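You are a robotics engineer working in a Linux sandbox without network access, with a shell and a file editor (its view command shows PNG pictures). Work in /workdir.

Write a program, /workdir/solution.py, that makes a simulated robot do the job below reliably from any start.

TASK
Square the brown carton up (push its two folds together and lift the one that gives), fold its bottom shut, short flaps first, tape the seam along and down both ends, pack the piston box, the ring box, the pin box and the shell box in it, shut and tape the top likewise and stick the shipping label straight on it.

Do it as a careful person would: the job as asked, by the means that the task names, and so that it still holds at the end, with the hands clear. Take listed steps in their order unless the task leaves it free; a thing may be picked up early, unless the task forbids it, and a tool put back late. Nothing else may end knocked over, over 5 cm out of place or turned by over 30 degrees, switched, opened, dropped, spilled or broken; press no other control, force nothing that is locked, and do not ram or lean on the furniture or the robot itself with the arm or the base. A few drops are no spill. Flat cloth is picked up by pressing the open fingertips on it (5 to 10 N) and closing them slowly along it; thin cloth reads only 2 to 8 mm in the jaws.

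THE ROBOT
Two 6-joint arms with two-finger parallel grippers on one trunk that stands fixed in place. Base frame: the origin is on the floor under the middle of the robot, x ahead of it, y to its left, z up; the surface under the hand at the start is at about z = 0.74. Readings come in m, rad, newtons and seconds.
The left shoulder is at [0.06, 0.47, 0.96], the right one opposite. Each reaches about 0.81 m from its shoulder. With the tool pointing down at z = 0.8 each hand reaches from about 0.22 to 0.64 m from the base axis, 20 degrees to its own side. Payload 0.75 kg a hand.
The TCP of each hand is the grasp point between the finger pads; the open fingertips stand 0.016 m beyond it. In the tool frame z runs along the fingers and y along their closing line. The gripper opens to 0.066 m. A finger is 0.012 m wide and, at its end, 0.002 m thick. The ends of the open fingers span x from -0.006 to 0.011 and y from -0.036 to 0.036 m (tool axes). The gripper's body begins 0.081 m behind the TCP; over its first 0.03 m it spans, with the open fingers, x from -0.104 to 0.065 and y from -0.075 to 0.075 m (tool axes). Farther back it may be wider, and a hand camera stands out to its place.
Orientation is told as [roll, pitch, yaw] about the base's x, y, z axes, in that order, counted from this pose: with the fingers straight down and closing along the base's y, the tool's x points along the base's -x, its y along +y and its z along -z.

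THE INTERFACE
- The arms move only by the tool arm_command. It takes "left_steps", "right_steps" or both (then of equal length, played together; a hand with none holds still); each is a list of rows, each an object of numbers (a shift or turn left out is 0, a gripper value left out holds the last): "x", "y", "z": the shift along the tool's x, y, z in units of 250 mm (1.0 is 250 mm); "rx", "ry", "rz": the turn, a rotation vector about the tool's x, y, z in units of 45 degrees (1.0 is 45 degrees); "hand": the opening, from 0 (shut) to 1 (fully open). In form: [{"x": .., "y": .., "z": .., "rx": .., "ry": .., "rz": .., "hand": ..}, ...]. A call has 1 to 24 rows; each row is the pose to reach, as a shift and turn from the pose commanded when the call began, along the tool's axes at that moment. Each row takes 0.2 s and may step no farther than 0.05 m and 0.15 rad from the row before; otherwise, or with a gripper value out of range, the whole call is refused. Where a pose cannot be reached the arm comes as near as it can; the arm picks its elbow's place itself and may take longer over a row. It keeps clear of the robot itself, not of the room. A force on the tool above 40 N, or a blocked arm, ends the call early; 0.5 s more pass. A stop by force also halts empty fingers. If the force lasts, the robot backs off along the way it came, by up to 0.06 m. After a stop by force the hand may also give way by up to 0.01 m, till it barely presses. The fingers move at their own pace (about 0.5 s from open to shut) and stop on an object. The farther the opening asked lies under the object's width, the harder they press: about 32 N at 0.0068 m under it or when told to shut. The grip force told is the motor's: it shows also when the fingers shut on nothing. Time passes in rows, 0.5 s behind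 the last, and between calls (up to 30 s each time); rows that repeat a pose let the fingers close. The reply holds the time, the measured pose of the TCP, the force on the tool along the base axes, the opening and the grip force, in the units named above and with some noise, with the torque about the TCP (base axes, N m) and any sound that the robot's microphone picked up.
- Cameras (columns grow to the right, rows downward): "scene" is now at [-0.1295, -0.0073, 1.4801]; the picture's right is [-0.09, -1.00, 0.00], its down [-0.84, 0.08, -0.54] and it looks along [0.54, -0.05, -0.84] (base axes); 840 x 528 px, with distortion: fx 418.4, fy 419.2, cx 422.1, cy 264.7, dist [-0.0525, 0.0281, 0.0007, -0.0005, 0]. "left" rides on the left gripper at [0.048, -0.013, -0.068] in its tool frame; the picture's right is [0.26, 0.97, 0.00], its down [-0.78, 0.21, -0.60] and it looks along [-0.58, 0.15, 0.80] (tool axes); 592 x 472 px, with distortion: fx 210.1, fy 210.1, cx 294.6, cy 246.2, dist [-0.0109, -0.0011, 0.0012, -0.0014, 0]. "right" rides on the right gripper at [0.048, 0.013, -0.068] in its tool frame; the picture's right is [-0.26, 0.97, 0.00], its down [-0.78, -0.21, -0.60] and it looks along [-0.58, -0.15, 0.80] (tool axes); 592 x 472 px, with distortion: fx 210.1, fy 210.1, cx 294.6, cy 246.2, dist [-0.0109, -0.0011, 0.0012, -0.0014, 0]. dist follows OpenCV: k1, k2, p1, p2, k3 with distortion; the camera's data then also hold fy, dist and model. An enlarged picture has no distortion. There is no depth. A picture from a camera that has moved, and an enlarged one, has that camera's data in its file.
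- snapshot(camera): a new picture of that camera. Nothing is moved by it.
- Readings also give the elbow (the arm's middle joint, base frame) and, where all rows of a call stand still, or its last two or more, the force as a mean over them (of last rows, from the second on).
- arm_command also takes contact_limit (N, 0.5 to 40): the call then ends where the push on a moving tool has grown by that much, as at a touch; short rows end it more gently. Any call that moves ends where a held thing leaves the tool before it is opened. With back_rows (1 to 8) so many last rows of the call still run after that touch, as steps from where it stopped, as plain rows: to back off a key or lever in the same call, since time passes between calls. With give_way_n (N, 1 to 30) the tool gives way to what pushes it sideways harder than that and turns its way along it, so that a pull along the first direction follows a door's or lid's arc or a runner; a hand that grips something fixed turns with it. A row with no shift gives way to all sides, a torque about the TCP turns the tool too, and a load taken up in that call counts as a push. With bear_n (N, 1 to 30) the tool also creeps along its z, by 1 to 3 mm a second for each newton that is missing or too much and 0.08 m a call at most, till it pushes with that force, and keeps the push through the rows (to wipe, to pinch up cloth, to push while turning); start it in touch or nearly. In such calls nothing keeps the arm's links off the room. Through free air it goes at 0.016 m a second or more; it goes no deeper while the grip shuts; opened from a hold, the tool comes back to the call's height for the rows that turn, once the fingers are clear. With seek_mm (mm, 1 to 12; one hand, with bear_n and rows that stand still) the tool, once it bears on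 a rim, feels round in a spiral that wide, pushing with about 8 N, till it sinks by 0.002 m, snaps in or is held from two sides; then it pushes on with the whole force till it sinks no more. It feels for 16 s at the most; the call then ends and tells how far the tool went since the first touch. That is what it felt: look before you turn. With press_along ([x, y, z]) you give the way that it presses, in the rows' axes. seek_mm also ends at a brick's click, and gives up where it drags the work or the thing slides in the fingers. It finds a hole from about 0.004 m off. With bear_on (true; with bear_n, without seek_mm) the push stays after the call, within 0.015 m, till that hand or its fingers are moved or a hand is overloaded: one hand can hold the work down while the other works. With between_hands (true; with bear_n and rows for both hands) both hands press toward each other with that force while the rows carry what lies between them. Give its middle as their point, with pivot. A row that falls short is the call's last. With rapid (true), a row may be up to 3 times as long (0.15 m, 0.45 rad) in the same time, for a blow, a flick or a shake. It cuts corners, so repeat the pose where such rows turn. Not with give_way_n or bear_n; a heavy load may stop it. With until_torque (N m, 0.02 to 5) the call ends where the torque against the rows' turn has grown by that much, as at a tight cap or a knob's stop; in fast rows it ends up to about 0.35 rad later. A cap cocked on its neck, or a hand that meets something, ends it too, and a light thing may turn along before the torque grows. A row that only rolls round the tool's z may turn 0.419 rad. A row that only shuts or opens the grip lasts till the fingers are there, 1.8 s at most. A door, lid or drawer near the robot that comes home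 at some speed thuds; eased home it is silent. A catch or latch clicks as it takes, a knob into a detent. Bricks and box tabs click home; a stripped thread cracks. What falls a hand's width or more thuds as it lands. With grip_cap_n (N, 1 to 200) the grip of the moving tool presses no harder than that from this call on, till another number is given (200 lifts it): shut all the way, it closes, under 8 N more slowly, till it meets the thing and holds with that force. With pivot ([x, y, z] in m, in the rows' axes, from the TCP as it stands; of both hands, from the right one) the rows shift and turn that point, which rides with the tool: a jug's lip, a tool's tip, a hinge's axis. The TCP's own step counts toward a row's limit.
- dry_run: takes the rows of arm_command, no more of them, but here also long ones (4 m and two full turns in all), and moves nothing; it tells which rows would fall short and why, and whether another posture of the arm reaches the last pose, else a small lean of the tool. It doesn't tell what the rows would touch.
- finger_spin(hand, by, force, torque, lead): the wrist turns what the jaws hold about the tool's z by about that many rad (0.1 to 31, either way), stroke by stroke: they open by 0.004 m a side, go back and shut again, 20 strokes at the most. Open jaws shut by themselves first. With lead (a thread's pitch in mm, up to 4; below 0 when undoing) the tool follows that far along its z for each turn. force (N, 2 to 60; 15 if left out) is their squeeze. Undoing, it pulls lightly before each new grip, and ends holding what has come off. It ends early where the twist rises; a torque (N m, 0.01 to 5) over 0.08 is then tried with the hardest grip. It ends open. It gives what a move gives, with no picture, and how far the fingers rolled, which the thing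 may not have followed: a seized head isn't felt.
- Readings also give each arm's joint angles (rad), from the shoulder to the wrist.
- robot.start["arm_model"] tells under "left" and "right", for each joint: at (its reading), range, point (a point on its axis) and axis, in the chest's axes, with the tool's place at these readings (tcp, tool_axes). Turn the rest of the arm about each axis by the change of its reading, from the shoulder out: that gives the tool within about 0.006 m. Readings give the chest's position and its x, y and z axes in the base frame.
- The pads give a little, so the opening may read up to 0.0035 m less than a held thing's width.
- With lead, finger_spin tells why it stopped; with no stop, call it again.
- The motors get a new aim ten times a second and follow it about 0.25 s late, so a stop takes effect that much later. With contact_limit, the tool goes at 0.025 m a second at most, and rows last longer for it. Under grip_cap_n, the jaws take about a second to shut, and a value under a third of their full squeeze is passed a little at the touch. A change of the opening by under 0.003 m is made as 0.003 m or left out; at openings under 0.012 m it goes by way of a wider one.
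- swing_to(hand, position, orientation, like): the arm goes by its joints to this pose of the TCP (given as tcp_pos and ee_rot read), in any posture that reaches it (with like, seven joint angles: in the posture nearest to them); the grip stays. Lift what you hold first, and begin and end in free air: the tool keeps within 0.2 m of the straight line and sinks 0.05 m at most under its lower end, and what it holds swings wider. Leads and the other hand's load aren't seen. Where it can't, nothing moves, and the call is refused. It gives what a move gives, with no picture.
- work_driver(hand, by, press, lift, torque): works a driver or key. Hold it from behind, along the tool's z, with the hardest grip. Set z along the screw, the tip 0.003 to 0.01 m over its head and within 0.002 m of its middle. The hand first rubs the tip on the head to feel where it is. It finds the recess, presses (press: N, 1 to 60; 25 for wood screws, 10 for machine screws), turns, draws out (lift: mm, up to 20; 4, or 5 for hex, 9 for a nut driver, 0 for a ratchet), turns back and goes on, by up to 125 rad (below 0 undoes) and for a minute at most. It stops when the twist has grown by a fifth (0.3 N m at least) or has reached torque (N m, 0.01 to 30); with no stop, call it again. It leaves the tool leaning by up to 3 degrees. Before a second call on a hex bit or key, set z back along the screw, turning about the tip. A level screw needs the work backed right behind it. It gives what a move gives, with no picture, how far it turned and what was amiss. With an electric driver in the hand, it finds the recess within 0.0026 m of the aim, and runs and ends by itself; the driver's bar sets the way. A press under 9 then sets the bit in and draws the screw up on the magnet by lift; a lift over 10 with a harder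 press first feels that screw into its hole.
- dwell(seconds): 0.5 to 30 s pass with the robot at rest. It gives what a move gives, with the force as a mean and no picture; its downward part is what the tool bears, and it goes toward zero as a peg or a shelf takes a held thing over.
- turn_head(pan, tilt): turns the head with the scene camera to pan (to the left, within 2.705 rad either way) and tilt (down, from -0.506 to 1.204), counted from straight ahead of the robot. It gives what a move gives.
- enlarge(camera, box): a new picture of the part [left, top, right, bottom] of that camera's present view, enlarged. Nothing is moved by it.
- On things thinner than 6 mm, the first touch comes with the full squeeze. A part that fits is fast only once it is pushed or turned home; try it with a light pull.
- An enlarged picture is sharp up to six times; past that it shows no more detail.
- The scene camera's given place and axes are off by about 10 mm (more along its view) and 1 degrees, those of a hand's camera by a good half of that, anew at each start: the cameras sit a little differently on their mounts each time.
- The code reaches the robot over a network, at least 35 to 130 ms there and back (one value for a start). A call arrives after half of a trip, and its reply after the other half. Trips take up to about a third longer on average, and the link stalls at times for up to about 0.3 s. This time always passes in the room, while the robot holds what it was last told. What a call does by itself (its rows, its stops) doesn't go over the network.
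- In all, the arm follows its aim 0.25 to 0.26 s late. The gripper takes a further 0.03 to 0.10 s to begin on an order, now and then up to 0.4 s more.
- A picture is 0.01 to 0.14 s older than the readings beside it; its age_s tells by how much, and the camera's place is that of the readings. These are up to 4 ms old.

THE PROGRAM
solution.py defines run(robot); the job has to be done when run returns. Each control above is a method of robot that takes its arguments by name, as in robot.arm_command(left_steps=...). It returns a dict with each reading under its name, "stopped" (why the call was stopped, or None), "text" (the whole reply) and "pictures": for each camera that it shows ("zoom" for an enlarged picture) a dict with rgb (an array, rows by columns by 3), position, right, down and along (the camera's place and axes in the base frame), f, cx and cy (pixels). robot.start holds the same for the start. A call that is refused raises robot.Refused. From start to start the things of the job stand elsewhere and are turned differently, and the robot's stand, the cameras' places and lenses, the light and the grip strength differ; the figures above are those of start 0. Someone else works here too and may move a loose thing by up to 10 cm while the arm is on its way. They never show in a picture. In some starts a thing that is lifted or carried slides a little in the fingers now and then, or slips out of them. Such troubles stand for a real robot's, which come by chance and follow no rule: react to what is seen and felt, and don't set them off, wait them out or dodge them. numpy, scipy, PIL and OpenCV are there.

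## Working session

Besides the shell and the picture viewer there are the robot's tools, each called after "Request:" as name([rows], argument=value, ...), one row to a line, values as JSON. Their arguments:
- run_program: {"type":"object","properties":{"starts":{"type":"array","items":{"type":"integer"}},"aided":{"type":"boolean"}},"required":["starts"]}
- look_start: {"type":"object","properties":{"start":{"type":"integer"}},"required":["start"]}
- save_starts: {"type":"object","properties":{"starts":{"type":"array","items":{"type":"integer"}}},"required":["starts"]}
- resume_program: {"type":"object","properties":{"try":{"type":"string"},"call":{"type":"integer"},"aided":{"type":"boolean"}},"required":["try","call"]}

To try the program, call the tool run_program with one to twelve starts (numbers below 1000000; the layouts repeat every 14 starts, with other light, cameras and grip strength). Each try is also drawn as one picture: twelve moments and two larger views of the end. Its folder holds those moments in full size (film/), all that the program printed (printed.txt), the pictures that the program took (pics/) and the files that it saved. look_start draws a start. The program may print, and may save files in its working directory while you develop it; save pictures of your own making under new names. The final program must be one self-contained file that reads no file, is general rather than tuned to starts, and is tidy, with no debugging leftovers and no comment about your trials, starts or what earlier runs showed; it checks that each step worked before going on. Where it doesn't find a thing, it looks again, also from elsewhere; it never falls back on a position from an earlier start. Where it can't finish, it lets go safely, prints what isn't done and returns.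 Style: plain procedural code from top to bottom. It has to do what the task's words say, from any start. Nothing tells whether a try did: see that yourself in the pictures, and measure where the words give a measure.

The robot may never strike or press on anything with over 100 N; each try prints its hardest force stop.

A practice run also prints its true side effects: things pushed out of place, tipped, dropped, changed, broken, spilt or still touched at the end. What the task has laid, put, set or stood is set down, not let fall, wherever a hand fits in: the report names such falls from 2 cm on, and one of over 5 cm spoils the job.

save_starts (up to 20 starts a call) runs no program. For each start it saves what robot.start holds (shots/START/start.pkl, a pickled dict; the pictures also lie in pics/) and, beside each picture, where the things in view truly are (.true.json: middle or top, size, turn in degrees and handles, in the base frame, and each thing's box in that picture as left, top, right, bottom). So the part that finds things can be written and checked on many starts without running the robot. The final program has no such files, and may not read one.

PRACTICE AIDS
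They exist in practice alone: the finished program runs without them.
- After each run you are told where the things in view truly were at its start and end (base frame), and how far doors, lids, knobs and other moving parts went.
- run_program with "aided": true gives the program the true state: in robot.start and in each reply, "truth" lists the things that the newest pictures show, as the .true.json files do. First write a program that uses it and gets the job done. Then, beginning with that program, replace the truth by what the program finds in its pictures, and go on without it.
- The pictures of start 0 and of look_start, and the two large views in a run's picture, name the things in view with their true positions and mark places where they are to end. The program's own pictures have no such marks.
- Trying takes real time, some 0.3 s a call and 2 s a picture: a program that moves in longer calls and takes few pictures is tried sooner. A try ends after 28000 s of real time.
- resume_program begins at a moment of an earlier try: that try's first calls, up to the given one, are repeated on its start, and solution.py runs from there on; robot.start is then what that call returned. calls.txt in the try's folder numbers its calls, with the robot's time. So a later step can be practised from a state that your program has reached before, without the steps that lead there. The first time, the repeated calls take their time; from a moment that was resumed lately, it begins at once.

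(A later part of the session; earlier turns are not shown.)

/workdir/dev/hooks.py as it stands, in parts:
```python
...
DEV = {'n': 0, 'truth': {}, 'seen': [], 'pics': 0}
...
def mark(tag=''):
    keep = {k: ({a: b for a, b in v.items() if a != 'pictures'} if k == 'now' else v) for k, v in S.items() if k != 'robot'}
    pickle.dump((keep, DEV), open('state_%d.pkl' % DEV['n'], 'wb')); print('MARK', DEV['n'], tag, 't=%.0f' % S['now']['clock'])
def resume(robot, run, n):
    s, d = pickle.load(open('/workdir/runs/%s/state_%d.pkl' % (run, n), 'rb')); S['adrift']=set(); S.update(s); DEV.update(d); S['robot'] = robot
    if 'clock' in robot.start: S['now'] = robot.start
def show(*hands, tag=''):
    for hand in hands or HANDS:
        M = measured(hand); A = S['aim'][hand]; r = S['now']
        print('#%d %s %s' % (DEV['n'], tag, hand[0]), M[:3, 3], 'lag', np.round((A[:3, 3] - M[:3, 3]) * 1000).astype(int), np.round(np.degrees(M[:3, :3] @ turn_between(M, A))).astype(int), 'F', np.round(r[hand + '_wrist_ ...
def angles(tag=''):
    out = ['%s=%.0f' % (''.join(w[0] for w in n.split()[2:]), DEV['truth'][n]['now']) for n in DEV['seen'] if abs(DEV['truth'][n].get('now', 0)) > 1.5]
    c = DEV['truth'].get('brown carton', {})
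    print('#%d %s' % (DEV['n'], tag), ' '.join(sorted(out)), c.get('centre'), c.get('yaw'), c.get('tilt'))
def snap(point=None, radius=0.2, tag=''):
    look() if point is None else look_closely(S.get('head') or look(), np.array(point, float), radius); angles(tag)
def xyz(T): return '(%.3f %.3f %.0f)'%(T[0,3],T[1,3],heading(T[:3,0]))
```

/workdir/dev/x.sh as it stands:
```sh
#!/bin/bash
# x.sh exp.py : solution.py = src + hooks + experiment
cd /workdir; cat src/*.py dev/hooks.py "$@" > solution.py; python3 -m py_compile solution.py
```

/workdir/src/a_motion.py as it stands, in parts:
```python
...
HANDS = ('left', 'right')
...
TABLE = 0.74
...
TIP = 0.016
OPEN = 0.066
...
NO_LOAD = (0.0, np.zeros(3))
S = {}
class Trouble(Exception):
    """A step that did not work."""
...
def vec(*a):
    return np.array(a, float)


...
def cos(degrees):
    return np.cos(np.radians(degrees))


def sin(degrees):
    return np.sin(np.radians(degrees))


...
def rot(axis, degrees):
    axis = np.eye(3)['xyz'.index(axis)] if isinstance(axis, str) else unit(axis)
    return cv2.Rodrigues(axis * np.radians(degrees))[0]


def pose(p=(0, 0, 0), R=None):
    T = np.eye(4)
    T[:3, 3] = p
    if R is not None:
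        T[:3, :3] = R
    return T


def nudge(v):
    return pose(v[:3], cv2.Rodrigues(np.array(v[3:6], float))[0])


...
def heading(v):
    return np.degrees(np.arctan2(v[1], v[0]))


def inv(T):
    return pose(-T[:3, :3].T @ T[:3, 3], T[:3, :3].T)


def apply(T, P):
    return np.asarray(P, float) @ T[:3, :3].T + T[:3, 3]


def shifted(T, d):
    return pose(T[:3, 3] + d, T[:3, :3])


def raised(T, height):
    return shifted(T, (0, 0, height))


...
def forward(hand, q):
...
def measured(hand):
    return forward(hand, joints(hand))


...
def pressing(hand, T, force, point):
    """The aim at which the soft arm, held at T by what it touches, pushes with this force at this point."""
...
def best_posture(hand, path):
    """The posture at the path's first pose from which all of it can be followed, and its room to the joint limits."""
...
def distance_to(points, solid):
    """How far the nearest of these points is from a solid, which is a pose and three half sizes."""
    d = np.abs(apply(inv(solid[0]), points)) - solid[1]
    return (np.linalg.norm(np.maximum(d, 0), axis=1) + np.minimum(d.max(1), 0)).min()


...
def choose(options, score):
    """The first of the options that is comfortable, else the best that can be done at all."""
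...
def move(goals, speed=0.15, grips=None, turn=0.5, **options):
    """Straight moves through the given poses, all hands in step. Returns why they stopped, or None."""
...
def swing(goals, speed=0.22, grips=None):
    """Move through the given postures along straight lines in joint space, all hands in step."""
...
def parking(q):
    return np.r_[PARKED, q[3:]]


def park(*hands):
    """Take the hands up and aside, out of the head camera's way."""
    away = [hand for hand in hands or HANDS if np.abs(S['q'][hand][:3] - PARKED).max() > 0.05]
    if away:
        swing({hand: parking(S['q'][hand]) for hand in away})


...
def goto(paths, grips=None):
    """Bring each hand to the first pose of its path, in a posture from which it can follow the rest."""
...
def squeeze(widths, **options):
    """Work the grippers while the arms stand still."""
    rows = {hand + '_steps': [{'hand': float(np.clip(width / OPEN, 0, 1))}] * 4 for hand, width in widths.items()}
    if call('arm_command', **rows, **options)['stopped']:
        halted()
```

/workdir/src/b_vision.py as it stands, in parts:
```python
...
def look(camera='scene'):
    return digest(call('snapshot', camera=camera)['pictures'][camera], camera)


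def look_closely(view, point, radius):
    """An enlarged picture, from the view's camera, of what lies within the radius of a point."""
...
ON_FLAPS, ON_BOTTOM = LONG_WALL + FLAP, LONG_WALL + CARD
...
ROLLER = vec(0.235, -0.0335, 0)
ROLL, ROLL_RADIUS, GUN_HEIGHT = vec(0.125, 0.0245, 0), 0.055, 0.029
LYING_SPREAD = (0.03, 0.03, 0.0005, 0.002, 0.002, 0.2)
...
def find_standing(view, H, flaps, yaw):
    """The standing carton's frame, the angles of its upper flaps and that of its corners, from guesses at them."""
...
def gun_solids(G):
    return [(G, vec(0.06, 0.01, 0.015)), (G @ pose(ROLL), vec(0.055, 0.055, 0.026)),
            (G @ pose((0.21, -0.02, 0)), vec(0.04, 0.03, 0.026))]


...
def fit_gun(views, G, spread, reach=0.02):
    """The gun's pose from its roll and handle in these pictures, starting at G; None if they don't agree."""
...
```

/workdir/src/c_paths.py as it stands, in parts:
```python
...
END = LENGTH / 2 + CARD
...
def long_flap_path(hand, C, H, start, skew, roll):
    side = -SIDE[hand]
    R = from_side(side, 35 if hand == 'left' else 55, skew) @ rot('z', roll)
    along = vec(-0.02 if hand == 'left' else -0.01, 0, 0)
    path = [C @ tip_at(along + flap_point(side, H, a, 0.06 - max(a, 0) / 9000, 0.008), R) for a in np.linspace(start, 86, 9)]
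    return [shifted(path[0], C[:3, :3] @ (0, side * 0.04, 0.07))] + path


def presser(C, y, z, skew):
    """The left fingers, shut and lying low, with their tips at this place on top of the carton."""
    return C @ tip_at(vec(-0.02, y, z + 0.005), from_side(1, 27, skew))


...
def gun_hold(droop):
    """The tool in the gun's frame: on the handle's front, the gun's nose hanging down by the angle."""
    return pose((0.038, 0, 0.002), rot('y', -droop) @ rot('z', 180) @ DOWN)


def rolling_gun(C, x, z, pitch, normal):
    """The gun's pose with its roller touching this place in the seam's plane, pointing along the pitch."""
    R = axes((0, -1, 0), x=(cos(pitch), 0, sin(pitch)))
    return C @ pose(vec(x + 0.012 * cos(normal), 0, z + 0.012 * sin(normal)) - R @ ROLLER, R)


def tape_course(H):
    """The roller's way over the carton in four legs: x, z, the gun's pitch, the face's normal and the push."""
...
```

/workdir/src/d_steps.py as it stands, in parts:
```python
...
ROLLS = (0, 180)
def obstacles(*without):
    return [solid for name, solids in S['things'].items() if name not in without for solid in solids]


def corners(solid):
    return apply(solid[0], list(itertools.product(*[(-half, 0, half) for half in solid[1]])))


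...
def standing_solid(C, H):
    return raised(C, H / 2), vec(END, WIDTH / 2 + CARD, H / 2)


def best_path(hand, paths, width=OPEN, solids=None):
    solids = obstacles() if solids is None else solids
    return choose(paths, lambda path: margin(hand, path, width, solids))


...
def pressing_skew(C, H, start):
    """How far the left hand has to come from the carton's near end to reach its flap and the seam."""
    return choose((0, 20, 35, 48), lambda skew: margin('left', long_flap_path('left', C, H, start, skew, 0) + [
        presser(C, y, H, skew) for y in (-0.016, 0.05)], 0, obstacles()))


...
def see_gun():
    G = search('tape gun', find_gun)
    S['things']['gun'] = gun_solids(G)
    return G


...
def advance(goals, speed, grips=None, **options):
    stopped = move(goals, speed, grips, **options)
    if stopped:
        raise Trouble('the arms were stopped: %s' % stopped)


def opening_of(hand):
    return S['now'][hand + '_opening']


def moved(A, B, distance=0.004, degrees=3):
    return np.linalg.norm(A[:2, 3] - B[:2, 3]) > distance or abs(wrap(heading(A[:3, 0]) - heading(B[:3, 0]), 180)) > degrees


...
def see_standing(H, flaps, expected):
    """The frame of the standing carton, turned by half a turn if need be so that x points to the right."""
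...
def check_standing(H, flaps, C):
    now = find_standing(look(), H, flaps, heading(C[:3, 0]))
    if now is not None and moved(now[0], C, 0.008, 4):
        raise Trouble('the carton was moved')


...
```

Request:
resume_program(try="041_start6", call=198, aided=true)

```text
start 6: the program ran to its end; ended at 384 s after 27 calls; force stops 0; side effects: none; picture: runs/042_start6/film.png
truly, at the start (base frame, m): brown carton middle [0.415, 0.035, 0.742], turned -90.0 degrees; piston box middle [0.56, 0.275, 0.766], turned -33.0 degrees; brown carton inside top [0.37, 0.035, 0.818], turned -90.0 degrees; ring box middle [0.335, 0.339, 0.75], turned -177.0 degrees; pin box middle [0.611, 0.187, 0.752], turned -18.0 degrees; shell box middle [0.448, 0.37, 0.754], turned -120.0 degrees; shipping label middle [0.615, -0.31, 0.815], turned -90.0 degrees; brown carton back bottom flap middle [0.326, -0.115, 0.751], turned to 0.0 degrees (shut 90.0, open 0.0); brown carton back wall middle [0.415, -0.115, 0.751], turned to 178.0 degrees (shut 90.0, open 0.0); brown carton front bottom flap middle [0.326, 0.035, 0.742], turned to 0.0 degrees (shut 90.0, open 0.0); brown carton left bottom flap middle [0.33, 0.065, 0.748], turned to 0.0 degrees (shut 90.0, open 0.0); brown carton left wall middle [0.415, 0.065, 0.748], turned to 2.0 degrees (shut 90.0, open 0.0); brown carton back top flap middle [0.504, -0.115, 0.751], turned to 0.0 degrees (shut 90.0, open 0.0); brown carton front top flap middle [0.504, 0.035, 0.742], turned to 0.0 degrees (shut 90.0, open 0.0); brown carton left top flap middle [0.5, 0.065, 0.748], turned to 0.0 degrees (shut 90.0, open 0.0); label feeder middle [0.641, -0.31, 0.777], turned -90.0 degrees
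truly, at the end (base frame, m): brown carton middle [0.279, -0.182, 0.866], turned -53.0 degrees; piston box middle [0.56, 0.275, 0.766], turned -33.0 degrees; brown carton inside top [0.341, -0.136, 0.911], turned -53.0 degrees; ring box middle [0.366, 0.398, 0.75], turned 32.0 degrees; pin box middle [0.611, 0.187, 0.752], turned -18.0 degrees; shell box middle [0.469, 0.404, 0.754], turned 36.0 degrees; shipping label middle [0.615, -0.31, 0.815], turned -90.0 degrees; brown carton front bottom flap middle [0.28, -0.182, 0.955], turned to 0.6 degrees (shut 90.0, open 0.0); brown carton right bottom flap middle [0.385, -0.193, 0.909], turned to 95.9 degrees (shut 90.0, open 0.0); brown carton back bottom flap middle [0.407, -0.096, 0.955], turned to 0.0 degrees (shut 90.0, open 0.0); brown carton right wall middle [0.407, -0.225, 0.866], turned to 87.4 degrees (shut 90.0, open 0.0); brown carton left bottom flap middle [0.301, -0.085, 0.91], turned to 94.7 degrees (shut 90.0, open 0.0); brown carton back wall middle [0.407, -0.096, 0.866], turned to 92.6 degrees (shut 90.0, open 0.0); brown carton left wall middle [0.279, -0.053, 0.866], turned to 87.4 degrees (shut 90.0, open 0.0); brown carton right top flap middle [0.406, -0.225, 0.782], turned to 0.4 degrees (shut 90.0, open 0.0); brown carton front top flap middle [0.28, -0.182, 0.778], turned to 0.9 degrees (shut 90.0, open 0.0)
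truly, parts that move: brown carton back bottom flap turns from 90 (shut) to 0 (open) degrees: 0 at the start, 0 to 0 on the way, 0 at the end; brown carton back wall turns from 90 (shut) to 0 (open) degrees: 178 at the start, 89.3 to 178 on the way, 92.6 at the end; brown carton front bottom flap turns from 90 (shut) to 0 (open) degrees: 0 at the start, 0 to 0.7 on the way, 0.6 at the end; brown carton left bottom flap turns from 90 (shut) to 0 (open) degrees: 0 at the start, 0 to 163.6 on the way, 94.7 at the end; brown carton left wall turns from 90 (shut) to 0 (open) degrees: 2 at the start, 2 to 90.7 on the way, 87.4 at the end; brown carton back top flap turns from 90 (shut) to 0 (open) degrees: 0 at the start, 0 to 0 on the way, 0 at the end; brown carton front top flap turns from 90 (shut) to 0 (open) degrees: 0 at the start, 0 to 0.9 on the way, 0.9 at the end; brown carton left top flap turns from 90 (shut) to 0 (open) degrees: 0 at the start, -0.1 to 0 on the way, -0.1 at the end
short (0.386 0.016 -90) flaps [ 0.209 99.986 -0.157 99.986] shear 90.0
#212  lbf=95 lw=90 rbf=96 rw=90 [0.311, 0.021, 0.866] -90.0 90
MARK 212 short t=365
slid (0.341 -0.142 -53) flaps [-0.456 95.899  0.635 99.992] shear 86.4
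#225  bw=93 lbf=95 lw=87 rbf=96 rw=87 [0.279, -0.182, 0.866] -53.0 90
(0.340 -0.140 -56)
MARK 225 slid t=383
```

```bash
cd /workdir; for r in 019 022 027 030 031; do echo "=== $r"; awk '/^def run\(/{f=1} f' runs/${r}_start6/solution.py; done; cut -c1-200 runs/027_start6/printed.txt | head -40; cut -c1-200 runs/030_start6/printed.txt | head -30; cut -c1-200 runs/031_start6/printed.txt | head -30
```

```text
=== 019
def run(robot):
    begin(robot, ('017_start6', 107))
    C = true_frame(); P = {}
    H = 0.177; EL = {'left': 35, 'right': 55}; RO = {'left': 180, 'right': 0}; X = {'left': -0.02, 'right': 0.0}
    for h in HANDS:
        P[h] = [long_flap(C, h, H, a, 0.06 - a / 9000, EL[h], X[h], RO[h]) for a in (-20, 0, 15, 30, 45, 60, 75, 86)]
        grip(h, 0); goto(h, [shifted(P[h][0], (0, -SIDE[h] * 0.04, 0.04))] + P[h])
    move({h: P[h][0] for h in HANDS}); show('left'); show('right')
    move({h: P[h][1:] for h in HANDS}, 0.05); show('left'); show('right'); picture(); angles()
    move({'left': [presser(C, -0.02, -0.012, H + 0.010), presser(C, -0.02, -0.012, H + 0.001)]}, 0.03); show('left'); picture(); angles()
    move({'right': shifted(S['aim']['right'], (0, -0.04, 0.08))}, 0.1); picture(); angles()
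    C = true_frame(); S['C'] = C; zoom(apply(C, (0, 0, H)), 0.16); picture('left')
    G = pose((0.34, -0.469, 0.769), rot('z', 10)); T = G @ pose((0.038, 0, 0.002), rot('y', -30) @ DOWN)
    grip('right', 0.045); park('right'); up = solve('right', shifted(T, (0.02, 0, 0.3)), 1); swing('right', np.r_[PARKED, up[3:]]); swing('right', up)
    low = solve('right', shifted(T, (0, 0, 0.025)), -1); swing('right', low); move({'right': T}, 0.04); show('right')
    grip('right', 0); S['load']['right'] = (0.48, apply(inv(HOLD), (0.11, 0, 0)))
    move({'right': shifted(T, (0, 0, 0.025))}, 0.05); swing('right', up); show('right')
    swing('right', solve('right', gun_at(C, 0.2, 0.22, 245), 1)); show('right'); picture(); gun_truth(C); angles()
    mark()
    def step(way, v=0.04):
        move({'right': [gun_at(C, *w) for w in way]}, v, turn=0.3); show('right', way[-1]); zoom(apply(C, (0.05, 0, H)), 0.16); gun_truth(C); angles()
    step([(0.15, 0.125, 235), (0.125, 0.125, 235)])
    step([(0.114, 0.125, 235)])
    step([(0.114, 0.17, 240)])
    step([(0.113, 0.18, 245), (0.108, 0.188, 250), (0.10, 0.189, 255), (0.07, 0.189, 258)])
    step([(0.03, 0.189, 250)])
    picture('left'); mark()
=== 022
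def run(robot):
    begin(robot, ('019_start6', 137)); S['load'] = {h: (0, np.zeros(3)) for h in HANDS}
    C = true_frame(); H = 0.177
    move({'left': [presser(C, -0.02, -0.018, H + 0.003), presser(C, -0.02, -0.016, H - 0.04)]}, 0.03); show('left'); picture(); angles()
    t = S['truth']['red tape gun']; G = pose(t['handles'][0], rot('z', t['yaw'] + 12))
    E = pose((0.245, -0.0335, -0.029))
    arc = [G @ E @ pose(R=rot('y', a)) @ inv(E) @ hold(a) for a in np.linspace(0, 66, 7)]
    over = shifted(arc[0], (0, 0, 0.15))
    goto({'right': [over] + arc}, {'right': 0.066}); show('right'); picture('right')
    move({'right': arc[0]}, 0.06); show('right'); picture('right')
    grip('right', 0); S['load']['right'] = (0.3, np.zeros(3))
    move({'right': arc[1:]}, 0.08); show('right'); zoom((0.5, -0.44, 0.87), 0.22); print(S['truth']['red tape gun'])
    S['load']['right'] = (0.48, apply(inv(HOLD), (0.11, 0, 0)))
    T = shifted(arc[-1], (0, 0, 0.06)); move({'right': [T, pose(T[:3, 3], rot('y', -20) @ T[:3, :3])]}); show('right'); zoom((0.5, -0.44, 0.93), 0.22); print(S['truth']['red tape gun']); picture('right')
    C = true_frame(); S['C'] = C
    swing({'right': solve('right', gun_at(C, 0.19, 0.2, 260), 1)}, 0.15); show('right'); picture(); gun_truth(C); angles(); picture('right')
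    mark()
=== 027
def run(robot):
    global HOLD
    begin(robot, ('019_start6', 137)); S['load'] = {h: (0, np.zeros(3)) for h in HANDS}; HOLD = hold(30)
    picture(); C = carton_now(); H = 0.177; X = 0.1085
    move({'left': [presser(C, -0.02, -0.018, H + 0.003), presser(C, -0.02, -0.016, H - 0.04)]}, 0.03); show('left')
    t = S['truth']['red tape gun']; G = pose(t['handles'][0], rot('z', t['yaw'] + 12))
    E = pose((0.245, -0.0335, -0.029))
    arc = [G @ E @ pose(R=rot('y', a)) @ inv(E) @ hold(a) for a in np.linspace(0, 30, 4)]
    over = shifted(arc[0], (0, 0, 0.15))
    goto({'right': [over] + arc}, {'right': 0.066})
    move({'right': arc[0]}, 0.06)
    grip('right', 0); S['load']['right'] = (0.3, np.zeros(3))
    move({'right': arc[1:]}, 0.08)
    S['load']['right'] = (0.48, apply(inv(HOLD), (0.11, 0, 0)))
    move({'right': pose((0.45, -0.42, 1.1), arc[-1][:3, :3])}); picture(); gun_report()
    swing({'right': [np.r_[S['q']['right'][:5], 0.2], solve('right', gun_at(C, 0.19, 0.2, 250), 1)]}, 0.15); picture(); gun_report(); print(inv(HOLD))
    move({'right': gun_at(C, 0.15, H - 0.06, 210)}, 0.1); gun_report()
    move({'right': gun_at(C, 0.135, H - 0.06, 210)}, 0.1); gun_report()
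    mark()
    def go(x, z, phi, normal, force, speed=0.04):
        move({'right': rolling(C, x, z, phi, normal, force)}, speed); gun_report('%d %d %d %d %dN' % (x * 1000, z * 1000, phi, normal, force), False)
    for z in (0.06, 0.04, 0.02, 0, -0.012, -0.024): go(X, H - z, 210, 0, 5.5)
    go(0.097, H + 0.002, 240, 90, 2); go(0.097, H + 0.002, 265, 90, 7)
    for x in (0.08, 0.06): go(x, H + 0.002, 270, 90, 7)
    zoom((0.42, -0.08, 0.9), 0.15); mark()
    if apply(inv(C) @ true_gun(measured('right') @ inv(HOLD)), ROLLER)[0] > 0.08: return
    move({'left': [presser(C, -0.02, -0.016, H + 0.02), presser(C, -0.02, 0.05, H + 0.02), presser(C, -0.02, 0.05, H - 0.035)]}, 0.06); gun_report('left back', False)
    for x in (0.02, -0.02, -0.06, -0.095): go(x, H + 0.002, 275, 90, 7)
    zoom((0.35, -0.02, 0.9), 0.17); mark()
    go(-0.1, H + 0.002, 300, 90, 3); go(-X - 0.012, H + 0.002, 320, 135, 0); go(-X - 0.003, H - 0.006, 320, 180, 0)
    for z in (0.006, 0.02, 0.04, 0.06): go(-X, H - z, 322, 180, 5.5)
    zoom((0.33, 0.0, 0.9), 0.17); mark()
=== 030
def run(robot):
    global HOLD
    begin(robot, ('029_start6', 178)); HOLD = S['HOLD']
    picture(); H = 0.177; X = 0.1085; C = carton_now()
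    def go(x, z, phi, normal, force, speed=0.04):
        move({'right': rolling(C, x, z, phi, normal, force)}, speed); gun_report('%d %d %d %d %dN' % (x * 1000, z * 1000, phi, normal, force), False)
    move({'left': presser(C, -0.02, 0.048, H - 0.06)}, 0.05); show('left'); angles()
    C = C @ pose((0, -0.004, 0))
    for f in (2, 3, 4, 5, 6): go(-X, H - 0.01, 325, 180, f)
    for z in (0.02, 0.03, 0.04, 0.05, 0.06, 0.07): go(-X, H - z, 325, 180, 6)
    show('left'); angles(); mark()
    go(-X - 0.01, H - 0.07, 325, 180, 0)
    for d in (0.02, 0.035, 0.05, 0.065, 0.08, 0.095): go(-X - d, H - 0.05, 310, 180, 0)
    go(-X - 0.05, H + 0.04, 290, 180, 0, 0.1); go(0.1, H + 0.1, 275, 180, 0, 0.1)
    move({'left': presser(C, -0.02, 0.05, H + 0.06)}); gun_report('', False)
    zoom((0.3, -0.03, 0.9), 0.17); mark()
=== 031
def run(robot):
    global HOLD
    begin(robot, ('030_start6', 191)); HOLD = S['HOLD']
    picture(); H = 0.177; X = 0.1085; C = carton_now()
    def go(x, z, phi, normal, force, speed=0.04):
        move({'right': rolling(C, x, z, phi, normal, force)}, speed); gun_report('%d %d %d %d %dN' % (x * 1000, z * 1000, phi, normal, force), False)
    go(-X, H - 0.05, 325, 180, 2)
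    for phi in (318, 310, 302, 294, 286): go(-X - 0.002, H - 0.045, phi, 180, 1.5)
    zoom((0.3, -0.03, 0.9), 0.17)
    for z in (-0.03, -0.01, 0.01, 0.03, 0.05, 0.07): go(-X - 0.012, H + z, 290, 180, 0)
    go(0.1, H + 0.1, 275, 180, 0, 0.1)
    move({'left': presser(C, -0.02, 0.05, H + 0.06)}); gun_report('', False)
    zoom((0.3, -0.03, 0.9), 0.17); mark()
#139  l p [ 0.343 -0.011  0.923] lag mm [ -3   5 -34] deg [ 3.5  0.6 -0.3] F [1.1, 0.2, 11.7] o 0.0 19.9 
#146  roller [ 453 -110  225] phi 300 side 38 twist 30 F [-4 -4 -8] C [ 0.358 -0.025] -44.0 j6 0.3 [90.5, 90.0]
#149  roller [183  -2 203] phi 249 side -1 twist -4 F [-3 -7 -6] C [ 0.358 -0.025] -44.0 j6 -0.5 [90.5, 90.0]
[[ 0.738  0.054  0.673 -0.02 ]
 [ 0.052 -0.998  0.023 -0.002]
 [ 0.673  0.018 -0.74  -0.019]
 [ 0.     0.     0.     1.   ]]
#150  roller [146  -2 123] phi 210 side 1 twist -1 F [-5 -5 -3] C [ 0.358 -0.025] -44.0 j6 0.2 [90.5, 90.0]
#151  roller [129  -1 114] phi 210 side 1 twist -1 F [ 5  7 -7] C [ 0.358 -0.025] -44.0 j6 0.4 [90.5, 90.0]
MARK 151  t=198
#152 108 117 210 0 5N roller [121  -1 119] phi 210 side 1 twist -1 F [14  4 -6] C [ 0.358 -0.025] -44.0 j6 1.1 [90.5, 90.0]
#153 108 136 210 0 5N roller [122   0 123] phi 214 side 1 twist -2 F [ 7 -2 -9] C [ 0.358 -0.025] -44.0 j6 1.8 [90.5, 90.0]
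  #154 heard: rip
#154 108 157 210 0 5N roller [121   4 143] phi 214 side 2 twist -2 F [ 7  0 -8] C [ 0.358 -0.025] -44.0 j6 1.6 [90.5, 90.0]
  #155 heard: rip
#155 108 177 210 0 5N roller [121   3 160] phi 214 side 2 twist -2 F [ 5  1 -8] C [ 0.358 -0.025] -44.0 j6 1.8 [90.5, 90.0]
#156 108 189 210 0 5N roller [121   3 172] phi 214 side 2 twist -2 F [ 5 -1 -8] C [ 0.358 -0.025] -44.0 j6 1.8 [90.5, 90.0]
  #157 heard: rip
#157 108 200 210 0 5N roller [106   0 192] phi 212 side 0 twist -2 F [ 0  1 -7] C [ 0.358 -0.025] -44.0 j6 -0.1 [90.5, 90.1]
#158 97 179 240 90 2N roller [ 90   6 190] phi 240 side 2 twist -1 F [3 6 1] C [ 0.358 -0.025] -44.0 j6 -1.0 [90.5, 90.1]
#159 97 179 265 90 7N roller [ 88   7 190] phi 264 side 2 twist -1 F [0 0 0] C [ 0.358 -0.025] -44.0 j6 -1.3 [90.5, 90.2]
  #160 heard: rip
#160 80 179 270 90 7N roller [ 80   7 190] phi 270 side 2 twist -2 F [ 1  0 -1] C [ 0.358 -0.025] -44.0 j6 -0.8 [90.5, 90.2]
  #161 heard: rip
#161 60 179 270 90 7N roller [ 58   6 190] phi 270 side 2 twist -2 F [ 1 -4 -2] C [ 0.358 -0.025] -44.0 j6 -0.9 [90.5, 90.2]
MARK 162  t=214
#163 left back roller [ 58   6 190] phi 270 side 2 twist -2 F [ 0 -3 -4] C [ 0.358 -0.025] -44.0 j6 -0.3 [90.5, 90.2]
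  #164 heard: rip
#164 20 179 275 90 7N roller [ 23  10 190] phi 275 side 2 twist -3 F [ 2 -4  4] C [ 0.358 -0.025] -44.0 j6 0.1 [90.5, 90.2]
  #165 heard: rip
#165 -20 179 275 90 7N roller [-15   9 190] phi 275 side 2 twist 1 F [ 4 -5  2] C [ 0.358 -0.025] -44.0 j6 0.1 [90.5, 90.2]
  #166 heard: rip
#166 -60 179 275 90 7N roller [-54  13 190] phi 276 side 3 twist -4 F [ 4 -5  2] C [ 0.358 -0.025] -44.0 j6 -0.2 [90.5, 90.2]
  #167 heard: rip
#167 -95 179 275 90 7N roller [-90  12 190] phi 275 side 2 twist -2 F [ 5 -5  2] C [ 0.358 -0.025] -44.0 j6 0.0 [90.5, 90.2]
MARK 168  t=225
  #169 heard: rip
#169 -100 179 300 90 3N roller [-95  10 191] phi 300 side 1 twist -2 F [ 8 -6 -4] C [ 0.358 -0.025] -44.0 j6 0.7 [90.5, 90.2]
Traceback (most recent call last):
#180  l p [ 0.359 -0.005  0.923] lag mm [ -3   8 -54] deg [ 5.1  0.6 -0.6] F [-7.7, 9.3, 25.2] o 0.0 20.0 
#180  bbf=90.2 btf=-2.5 bw=92.6 fbf=90.5 lbf=97.4 lw=87.4 rbf=93.9 rw=87.4 [0.282, -0.119, 0.866] -38.0 90
#181 -108 166 325 180 2N roller [-119    6  165] phi 323 side 2 twist -2 F [ 4 -5 -5] C [ 0.332 -0.061] -38.0 j6 -1.9 [90.5, 90.2]
  #182 heard: rip
#182 -108 166 325 180 3N roller [-120    5  164] phi 323 side 2 twist -2 F [ 3 -6 -5] C [ 0.333 -0.062] -38.0 j6 -1.8 [90.5, 90.3]
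#183 -108 166 325 180 4N roller [-120    4  162] phi 322 side 2 twist -3 F [ 2 -5 -4] C [ 0.333 -0.062] -38.0 j6 -2.2 [90.5, 90.3]
#184 -108 166 325 180 5N roller [-118    5  163] phi 323 side -0 twist -5 F [ 1 -5 -5] C [ 0.333 -0.062] -37.0 j6 -2.7 [90.5, 90.3]
#185 -108 166 325 180 6N roller [-120    5  160] phi 322 side -1 twist -7 F [-3 -3 -5] C [ 0.333 -0.062] -37.0 j6 -3.2 [90.5, 90.3]
  #186 heard: rip
#186 -108 157 325 180 6N roller [-119    5  155] phi 324 side -1 twist -7 F [-10   1  -1] C [ 0.334 -0.063] -37.0 j6 -1.9 [90.5, 90.3]
#187 -108 147 325 180 6N roller [-120    6  144] phi 323 side -1 twist -8 F [-9  1 -2] C [ 0.334 -0.063] -37.0 j6 -2.1 [90.5, 90.3]
  #188 heard: rip
#188 -108 136 325 180 6N roller [-119    5  133] phi 323 side -1 twist -8 F [-8  1 -2] C [ 0.334 -0.063] -37.0 j6 -2.3 [90.5, 90.3]
#189 -108 127 325 180 6N roller [-120    4  123] phi 323 side -1 twist -8 F [-10   1   0] C [ 0.334 -0.063] -37.0 j6 -2.4 [90.5, 90.3]
#190 -108 117 325 180 6N roller [-119    4  114] phi 324 side -1 twist -8 F [-9  0 -1] C [ 0.334 -0.063] -37.0 j6 -2.4 [90.5, 90.3]
#191 -108 106 325 180 6N roller [-120    4  104] phi 323 side -1 twist -8 F [-9  2 -1] C [ 0.335 -0.063] -37.0 j6 -2.4 [90.5, 90.3]
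#191  l p [ 0.361 -0.008  0.923] lag mm [ -5  11 -54] deg [ 5.5  1.1 -1. ] F [-2.8, 2.6, 24.5] o 0.0 20.1 
#191  bbf=90.3 btf=-2.7 bw=92.5 fbf=90.5 lbf=97.4 lw=87.5 rbf=93.9 rw=87.5 [0.286, -0.123, 0.866] -37.0 90
MARK 191  t=255
#192 -118 106 325 180 0N roller [-147    4   86] phi 317 side -1 twist -8 F [ 1  0 -7] C [ 0.335 -0.063] -37.0 j6 0.1 [90.4, 90.3]
#193 -128 127 310 180 0N roller [-161    9  111] phi 303 side -0 twist -8 F [-7  6 -4] C [ 0.335 -0.064] -37.0 j6 0.1 [90.4, 90.3]
#194 -143 127 310 180 0N roller [-177    6  111] phi 302 side -0 twist -8 F [ 7 -6 -6] C [ 0.335 -0.064] -37.0 j6 -0.7 [90.4, 90.3]
#195 -158 127 310 180 0N roller [-190    6  112] phi 302 side -1 twist -8 F [ 7 -6 -6] C [ 0.335 -0.064] -37.0 j6 -0.4 [90.4, 90.3]
  #196 heard: snap
#196 -173 127 310 180 0N roller [-207    7  111] phi 302 side -0 twist -8 F [ 8 -6 -7] C [ 0.335 -0.064] -37.0 j6 -0.3 [90.4, 90.3]
#197 -188 127 310 180 0N roller [-220    6  110] phi 302 side -1 twist -8 F [ 8 -6 -7] C [ 0.335 -0.064] -37.0 j6 -0.8 [90.4, 90.3]
#198 -203 127 310 180 0N roller [-235    6  111] phi 302 side -1 twist -8 F [10 -8 -6] C [ 0.335 -0.064] -37.0 j6 -0.8 [90.4, 90.3]
  #199 arm_command STOPPED: row 5 (right hand): the arm was blocked; the commanded pose is now the measured
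#199 -158 217 290 180 0N roller [-175    3   89] phi 312 side -3 twist 2 F [ 6 -4 -6] C [ 0.335 -0.064] -37.0 j6 -0.1 [90.4, 90.3]
#200 100 277 275 180 0N roller [ 33   4 294] phi 275 side 4 twist -7 F [ -1  -5 -10] C [ 0.375 -0.093] -32.0 j6 0.4 [90.4, 90.3]
#193 -108 127 325 180 2N roller [-127    3  111] phi 319 side -0 twist -7 F [-9  6 -6] C [ 0.335 -0.064] -37.0 j6 -0.3 [90.4, 90.3]
#194 -110 132 318 180 1N roller [-131    4  116] phi 311 side -0 twist -6 F [-7  6 -4] C [ 0.335 -0.064] -37.0 j6 0.0 [90.4, 90.3]
#195 -110 132 310 180 1N roller [-132    6  118] phi 304 side 0 twist -7 F [-7  6 -4] C [ 0.335 -0.064] -37.0 j6 -0.3 [90.4, 90.3]
#196 -110 132 302 180 1N roller [-136    5  120] phi 295 side 0 twist -7 F [-6  4 -3] C [ 0.335 -0.064] -37.0 j6 -0.6 [90.4, 90.3]
#197 -110 132 294 180 1N roller [-143    6  126] phi 287 side 1 twist -7 F [-7  7 -1] C [ 0.335 -0.064] -37.0 j6 -1.0 [90.4, 90.3]
#198 -110 132 286 180 1N roller [-149    7  133] phi 278 side 1 twist -6 F [-8  4  2] C [ 0.335 -0.064] -37.0 j6 -1.5 [90.4, 90.3]
#200 -120 147 290 180 0N roller [-144    7  139] phi 285 side 2 twist -3 F [ 4 -5 -6] C [ 0.335 -0.064] -37.0 j6 -0.4 [90.4, 90.3]
#201 -120 166 290 180 0N roller [-142    8  159] phi 285 side 2 twist -4 F [ 1 -2 -6] C [ 0.335 -0.064] -37.0 j6 0.0 [90.4, 90.3]
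#202 -120 187 290 180 0N roller [-147    8  182] phi 284 side 2 twist -4 F [ 4 -5 -8] C [ 0.335 -0.064] -37.0 j6 -0.2 [90.4, 90.3]
#203 -120 207 290 180 0N roller [-142    7  201] phi 286 side 2 twist -3 F [ 5 -5 -7] C [ 0.335 -0.064] -37.0 j6 -0.2 [90.4, 90.3]
#204 -120 226 290 180 0N roller [-143    6  221] phi 285 side 2 twist -4 F [ 5 -6 -9] C [ 0.335 -0.064] -37.0 j6 -0.5 [90.4, 90.3]
  #205 heard: snap
#205 -120 247 290 180 0N roller [-143    6  240] phi 285 side 2 twist -4 F [  4  -6 -10] C [ 0.335 -0.064] -37.0 j6 -0.4 [90.4, 90.3]
#206 100 277 275 180 0N roller [ 83   8 273] phi 273 side 3 twist -0 F [ -2  -7 -10] C [ 0.335 -0.064] -37.0 j6 0.1 [90.4, 90.3]
#207  roller [ 83   8 274] phi 273 side 3 twist -0 F [-1 -5 -9] C [ 0.336 -0.063] -37.0 j6 0.3 [90.4, 90.3]
MARK 208  t=276
```

```bash
cd /workdir; cat > src/e_tape.py <<'E'


# ---------------------------------------------------------------- shutting and taping

GUN_MASS, GUN_CENTRE, GUN_NOSE, DROOP = 0.48, vec(0.11, 0.01, 0), pose((0.245, -0.0335, -GUN_HEIGHT)), 45
SHUT = (90, 90, 90, 90)


def hold_seam(C, H, y, force):
    """Bring the left fingers down on the flaps at this place across the carton, and keep them pressing."""
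    T = presser(C, y, H, S['skew'])
    advance({'left': [raised(T, 0.008), pressing('left', T, vec(0, 0, -force), apply(T, (0, 0, TIP)))]}, 0.05)
    if measured('left')[2, 3] - T[2, 3] > 0.008:
        raise Trouble('the long flaps do not lie flat')


def fold_long_flaps(H, flaps):
    """Fold both long flaps down and leave the left fingers on the seam."""
    C = see_standing(H, flaps, S['carton'])
    start = min(S['flaps'][[0, 2]]) - 20
    S['skew'] = pressing_skew(C, H, start)
    paths = {'left': long_flap_path('left', C, H, start, S['skew'], 0),
             'right': best_path('right', [long_flap_path('right', C, H, start, skew, roll)
                                          for skew in (0, 20, -20) for roll in ROLLS], 0)}
    goto({'left': paths['left'] + [presser(C, y, H, S['skew']) for y in (-0.016, 0.05)], 'right': paths['right']},
         dict.fromkeys(HANDS, 0))
    check_standing(H, flaps, C)
    advance({hand: paths[hand][1] for hand in HANDS}, 0.1)
    advance({hand: paths[hand][2:] for hand in HANDS}, 0.05)
    hold_seam(C, H, -0.016, 8)
    advance({'right': shifted(paths['right'][-1], C[:3, :3] @ (0, -0.04, 0.08))}, 0.1)
    park('right')
    seen = find_standing(look(), H, SHUT, heading(C[:3, 0]))
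    if seen is not None and moved(seen[0], C, 0.008, 5):
        hold_seam(seen[0], H, -0.016, 8)
    return C


def lifting_arc(G, hold):
    """The hand's way from the lying gun until that stands on its nose and lies in the jaws as the hold has it."""
    droop = np.degrees(np.arctan2(hold[0, 2], -hold[2, 2]))
    return [G @ GUN_NOSE @ pose(R=rot('y', a)) @ inv(GUN_NOSE) @ hold @ pose(R=rot('y', droop - a))
            for a in np.linspace(0, droop, 6)]


def gun_in_hand():
    return measured('right') @ inv(S['gun hold'])


def bear_gun(hold):
    S['gun hold'] = hold
    S['load']['right'] = (GUN_MASS, apply(inv(hold), GUN_CENTRE))


def check_gun():
    if not 0.012 < opening_of('right') < 0.027:
        S['load']['right'] = NO_LOAD
        raise Trouble('the tape gun is not in the hand')


def carry_gun(q, solids):
    """Swing the held gun to a posture, by the way that keeps it farthest from the solids."""
    now = S['q']['right']
    points = apply(inv(S['gun hold']), np.vstack([corners(solid) for solid in gun_solids(np.eye(4))]))

    def room(postures):
        line = np.vstack([np.linspace(a, b, 12) for a, b in zip([now] + postures, postures)])
        swept = np.vstack([apply(forward('right', between), points) for between in line])
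        return min([swept[:, 2].min() - TABLE] + [distance_to(swept, solid) for solid in solids]) / 0.04

    ways = [[q]] + [[np.r_[parking(a)[:5], b[5]], q] for a in (now, q) for b in (q, now)]
    ways += [[parking(now), parking(q), q]]
    stopped = swing({'right': choose(ways, room)}, 0.16)
    check_gun()
    if stopped:
        raise Trouble('the tape gun met something on its way')


def take_gun():
    """Grip the handle lightly, raise it until the gun stands on its nose, then grip hard and lift."""
    G = see_gun()
    arc = lifting_arc(G, gun_hold(DROOP))
    goto({'right': [raised(arc[0], 0.12)] + arc + [raised(arc[-1], 0.12)]}, {'right': OPEN})
    G = fit_gun([look('right')], G, LYING_SPREAD, 0.01)
    if G is None:
        raise Trouble('the tape gun is no longer where it was')
    arc = lifting_arc(G, gun_hold(DROOP))
    advance({'right': [raised(arc[0], 0.05), arc[0]]}, 0.07)
    squeeze({'right': 0}, grip_cap_n=10)
    check_gun()
    S['load']['right'] = (0.3, np.zeros(3))
    move({'right': arc[1:]}, 0.07)
    squeeze({'right': 0}, grip_cap_n=200)
    bear_gun(gun_hold(DROOP))
    move({'right': raised(arc[-1], 0.12)}, 0.1)
    check_gun()
    return G


def measure_gun():
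    """See how the gun lies in the jaws."""
    G = gun_in_hand()
    G = fit_gun([look_closely(look(), apply(G, (0.09, 0, 0)), 0.19), look('right')], G, (0.006, 0.003, 0.006, 0.04, 0.2, 0.04))
    if G is None:
        raise Trouble('the tape gun does not lie right in the hand')
    bear_gun(inv(G) @ measured('right'))


def rolling(C, x, z, pitch, normal, force):
    """The aim at which the roller presses on the carton, given that the gun yields a little in the jaws."""
    hold, G = S['gun hold'], rolling_gun(C, x, z, pitch, normal)
    push = -force * C[:3, :3] @ (cos(normal), 0, sin(normal))
    grasp, roller, centre = apply(G, [hold[:3, 3], ROLLER, GUN_CENTRE])
    torque = G[:3, 2] @ (np.cross(roller - grasp, -push) + np.cross(centre - grasp, (0, 0, -9.81 * GUN_MASS)))
    yielded = rot('z', -9 * np.sign(torque) * max(0, abs(torque) - 0.45))
    return pressing('right', G @ pose(hold[:3, 3], yielded @ hold[:3, :3]), push, roller)


def roll(C, leg, speed=0.04):
    """Lead the roller along one leg of its course. Returns what was heard."""
    S['heard'] = ''
    stopped = move({'right': [rolling(C, *step) for step in leg]}, speed, turn=0.3)
    check_gun()
    if stopped:
        raise Trouble('the tape gun was stopped: %s' % stopped)
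    return S['heard']


def hovering(C, H):
    return rolling_gun(C, 0.19, H + 0.03, 250, 0) @ S['gun hold']


def lay_tape(C, H):
    """Roll the tape up the far end, along the seam and down the near end, and cut it."""
    up, along, down, off = tape_course(H)
    solids = obstacles('gun') + [standing_solid(C, H)]
    course = [hovering(C, H)] + [rolling_gun(C, *step[:4]) @ S['gun hold'] for step in up + along + down + off]
    carry_gun(best_posture('right', course)[0], solids)
    measure_gun()
    gun_report('hover')
    roll(C, [(END + 0.035, *up[0][1:])], 0.08)
    gun_report('before')
    for step in up: roll(C, [step]); gun_report(str(step))
    advance({'left': [presser(C, y, H + 0.02, S['skew']) for y in (-0.016, 0.05)]}, 0.06)
    hold_seam(C, H, 0.05, 22)
    for step in along + down + off: roll(C, [step]); gun_report(str(step))
    roll(C, [(0, H + 0.1, 275, 90, 0), (0.17, H + 0.1, 260, 90, 0)], 0.1)
    advance({'left': presser(C, 0.07, H + 0.06, S['skew'])}, 0.1)
    park('left')


def put_gun_back(G):
    """Stand the gun on its nose where it lay, lower the handle and let go."""
    arc = lifting_arc(G, S['gun hold'])[::-1]
    path = [raised(arc[0], 0.12)] + arc + [raised(arc[-1], 0.12)]
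    carry_gun(best_posture('right', path)[0], obstacles('gun') + [standing_solid(S['carton'], ON_FLAPS)])
    measure_gun()
    gun_report('over home')
    arc = lifting_arc(G, S['gun hold'])[::-1]
    move({'right': [raised(arc[0], 0.03), arc[0]]}, 0.07)
    S['load']['right'] = (0.3, np.zeros(3))
    squeeze({'right': 0}, grip_cap_n=10)
    move({'right': arc[1:]}, 0.06)
    S['load']['right'] = NO_LOAD
    squeeze({'right': 0.05}, grip_cap_n=200)
    advance({'right': raised(arc[-1], 0.12)}, 0.1)
    park('right')
E
cat >> dev/hooks.py <<'E'
from scipy.optimize import least_squares
def carton_true():
    t = DEV['truth']['brown carton']; return t
def true_gun(prior):
    t = DEV['truth']['red tape gun']
    def res(v):
        G = prior @ nudge(v); y = np.radians(t['yaw'])
        return np.r_[(G[:3, 3] - t['handles'][0]) / 3e-4, (apply(G, (0.0934, 0.017, 0)) - t['centre']) / 3e-4,
                     (np.degrees(np.arccos(G[2, 2])) - t.get('tilt', 0)) / 0.3, (G[1, 0] * np.cos(y) - G[0, 0] * np.sin(y)) / 0.004, v[3:] / 0.1]
    return prior @ nudge(least_squares(res, np.zeros(6)).x)
def gun_report(tag=''):
    if 'red tape gun' not in DEV['seen']: return print('#%d %s (gun unseen)' % (DEV['n'], tag))
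    B = gun_in_hand(); G = true_gun(B); g = inv(S['carton']) @ G; b = inv(S['carton']) @ B; h = inv(G) @ measured('right'); t = DEV['truth'].get('brown carton', {})
    print('#%d %s roller' % (DEV['n'], tag), np.round(apply(g, ROLLER) * 1000).astype(int), 'believed', np.round(apply(b, ROLLER) * 1000).astype(int), 'phi %.0f side %.0f twist %.0f droop %.0f' % (np.degrees(np.arctan2(g[2, 0], g[0, 0])) % 360, np.degrees(np.arcsin(g[1, 0])), np.degrees(np.arcsin(g[1, 1])), np.degrees(np.arctan2(h[0, 2], -h[2, 2]))), t.get('centre'), t.get('yaw'))
E
cat > dev/e1.py <<'E'
def rep(t):
    C=S['carton']; print(t, xyz(C), 'flaps', S['flaps'], 'shear %.1f'%S['shear']); angles()
def run(robot):
    resume(robot,'042_start6',225)
    H=ON_FLAPS
    C=fold_long_flaps(H,(0,95,0,95)); rep('long'); show('left')
    C=see_standing(H,SHUT,C); rep('seen'); hold_seam(C,H,-0.016,20); show('left'); mark('long')
    G=take_gun(); gun_report('taken'); S['G']=G; print(xyz(G)); mark('gun')
    lay_tape(C,H); mark('taped')
    put_gun_back(G); print(xyz(see_gun())); snap(apply(C,(0,0,H)),0.16); mark('back')
E
dev/x.sh dev/e1.py; python3 - <<'E'
exec(open('/workdir/dev/off.py').read())
for a in lifting_arc(np.eye(4),gun_hold(45)): print(a[:3,3],a[:3,2],a[:3,0])
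E
```

```text
[0.038 0.    0.002] [ 1. -0. -0.] [ 0. -0.  1.]
[0.045 0.    0.034] [ 0.951 -0.    -0.309] [ 0.309 -0.     0.951]
[0.058 0.    0.064] [ 0.809 -0.    -0.588] [ 0.588 -0.     0.809]
[0.075 0.    0.093] [ 0.588 -0.    -0.809] [ 0.809 -0.     0.588]
[0.096 0.    0.118] [ 0.309 -0.    -0.951] [ 0.951 -0.     0.309]
[0.121 0.    0.139] [ 0.  0. -1.] [ 1. -0. -0.]
```

```bash
cd /workdir; python3 - <<'E'
p='src/e_tape.py'; s=open(p).read()
s=s.replace("inv(GUN_NOSE) @ hold @ pose(R=rot('y', droop - a))","inv(GUN_NOSE) @ pose(hold[:3, 3], rot('y', droop - a) @ hold[:3, :3])")
open(p,'w').write(s)
E
dev/x.sh dev/e1.py; python3 - <<'E'
exec(open('/workdir/dev/off.py').read())
for a in lifting_arc(np.eye(4),gun_hold(45)): print(a[:3,3],a[:3,2],a[:3,0])
E
```

```text
[0.038 0.    0.002] [ 0.  0. -1.] [ 1. -0. -0.]
[0.045 0.    0.034] [-0.  0. -1.] [ 1. -0. -0.]
[0.058 0.    0.064] [-0.  0. -1.] [ 1. -0.  0.]
[0.075 0.    0.093] [ 0.  0. -1.] [ 1. -0.  0.]
[0.096 0.    0.118] [ 0.  0. -1.] [ 1. -0. -0.]
[0.121 0.    0.139] [ 0.  0. -1.] [ 1. -0. -0.]
```

Request:
resume_program(try="042_start6", call=225, aided=true)

```text
start 6: the program crashed; ended at 416 s after 20 calls; force stops 0; side effects: pk carton back bottom is still touched; picture: runs/043_start6/film.png
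truly, at the start (base frame, m): brown carton middle [0.415, 0.035, 0.742], turned -90.0 degrees; piston box middle [0.56, 0.275, 0.766], turned -33.0 degrees; brown carton inside top [0.37, 0.035, 0.818], turned -90.0 degrees; ring box middle [0.335, 0.339, 0.75], turned -177.0 degrees; pin box middle [0.611, 0.187, 0.752], turned -18.0 degrees; shell box middle [0.448, 0.37, 0.754], turned -120.0 degrees; shipping label middle [0.615, -0.31, 0.815], turned -90.0 degrees; brown carton back bottom flap middle [0.326, -0.115, 0.751], turned to 0.0 degrees (shut 90.0, open 0.0); brown carton back wall middle [0.415, -0.115, 0.751], turned to 178.0 degrees (shut 90.0, open 0.0); brown carton front bottom flap middle [0.326, 0.035, 0.742], turned to 0.0 degrees (shut 90.0, open 0.0); brown carton left bottom flap middle [0.33, 0.065, 0.748], turned to 0.0 degrees (shut 90.0, open 0.0); brown carton left wall middle [0.415, 0.065, 0.748], turned to 2.0 degrees (shut 90.0, open 0.0); brown carton back top flap middle [0.504, -0.115, 0.751], turned to 0.0 degrees (shut 90.0, open 0.0); brown carton front top flap middle [0.504, 0.035, 0.742], turned to 0.0 degrees (shut 90.0, open 0.0); brown carton left top flap middle [0.5, 0.065, 0.748], turned to 0.0 degrees (shut 90.0, open 0.0); label feeder middle [0.641, -0.31, 0.777], turned -90.0 degrees
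truly, at the end (base frame, m): brown carton middle [0.266, -0.198, 0.866], turned -51.0 degrees; piston box middle [0.56, 0.275, 0.766], turned -33.0 degrees; brown carton inside top [0.326, -0.15, 0.911], turned -51.0 degrees; ring box middle [0.366, 0.398, 0.75], turned 32.0 degrees; shell box middle [0.469, 0.404, 0.754], turned 36.0 degrees; shipping label middle [0.615, -0.31, 0.815], turned -90.0 degrees; brown carton left bottom flap middle [0.283, -0.099, 0.91], turned to 94.9 degrees (shut 90.0, open 0.0); brown carton back bottom flap middle [0.359, -0.129, 0.917], turned to 90.8 degrees (shut 90.0, open 0.0); brown carton front bottom flap middle [0.285, -0.182, 0.946], turned to 39.9 degrees (shut 90.0, open 0.0); brown carton back wall middle [0.389, -0.106, 0.866], turned to 92.1 degrees (shut 90.0, open 0.0); brown carton left wall middle [0.261, -0.068, 0.866], turned to 87.9 degrees (shut 90.0, open 0.0); brown carton right bottom flap middle [0.372, -0.205, 0.904], turned to 104.4 degrees (shut 90.0, open 0.0); red tape gun middle [0.429, -0.436, 0.769], turned 10.0 degrees; brown carton right wall middle [0.394, -0.235, 0.866], turned to 87.9 degrees (shut 90.0, open 0.0); brown carton left top flap middle [0.261, -0.068, 0.781], turned to -0.1 degrees (shut 90.0, open 0.0); brown carton front top flap middle [0.267, -0.197, 0.778], turned to 2.0 degrees (shut 90.0, open 0.0)
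truly, parts that move: brown carton back bottom flap turns from 90 (shut) to 0 (open) degrees: 0 at the start, 0 to 90.8 on the way, 90.8 at the end; brown carton back wall turns from 90 (shut) to 0 (open) degrees: 178 at the start, 89.7 to 178 on the way, 92.1 at the end; brown carton front bottom flap turns from 90 (shut) to 0 (open) degrees: 0 at the start, 0 to 79.3 on the way, 39.9 at the end; brown carton left bottom flap turns from 90 (shut) to 0 (open) degrees: 0 at the start, 0 to 163.6 on the way, 94.9 at the end; brown carton left wall turns from 90 (shut) to 0 (open) degrees: 2 at the start, 2 to 90.3 on the way, 87.9 at the end; brown carton back top flap turns from 90 (shut) to 0 (open) degrees: 0 at the start, -2.3 to 0.5 on the way, -1.3 at the end; brown carton front top flap turns from 90 (shut) to 0 (open) degrees: 0 at the start, 0 to 7.4 on the way, 2 at the end; brown carton left top flap turns from 90 (shut) to 0 (open) degrees: 0 at the start, -0.1 to 0 on the way, -0.1 at the end
long (0.341 -0.141 -53) flaps [-0.721 94.988  1.028 94.988] shear 86.6
#237  bbf=90 btf=-2 bw=92 fbf=40 ftf=7 lbf=95 lw=88 rbf=96 rw=88 [0.275, -0.188, 0.866] -53.0 90
#237  l [ 0.327 -0.118  0.928] lag [ -8   3 -23] [ 3  0 -1] F [ 3  0 12] o 0.0 
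seen (0.335 -0.147 -53) flaps [38.301 89.979 92.318 89.978] shear 86.7
#239  bbf=90 btf=-2 bw=92 fbf=40 ftf=7 lbf=95 lw=88 rbf=96 rw=88 [0.275, -0.188, 0.866] -53.0 90
#240  l [ 0.315 -0.125  0.928] lag [ -6  11 -54] [ 5  2 -1] F [ 0  0 26] o 0.0 
MARK 240 long t=405
Traceback (most recent call last):
  File "solution.py", line 1670, in run
    G=take_gun(); gun_report('taken'); S['G']=G; print(xyz(G)); mark('gun')
  File "solution.py", line 1531, in take_gun
    raise Trouble('the tape gun is no longer where it was')
<run_path>.Trouble: the tape gun is no longer where it was
```

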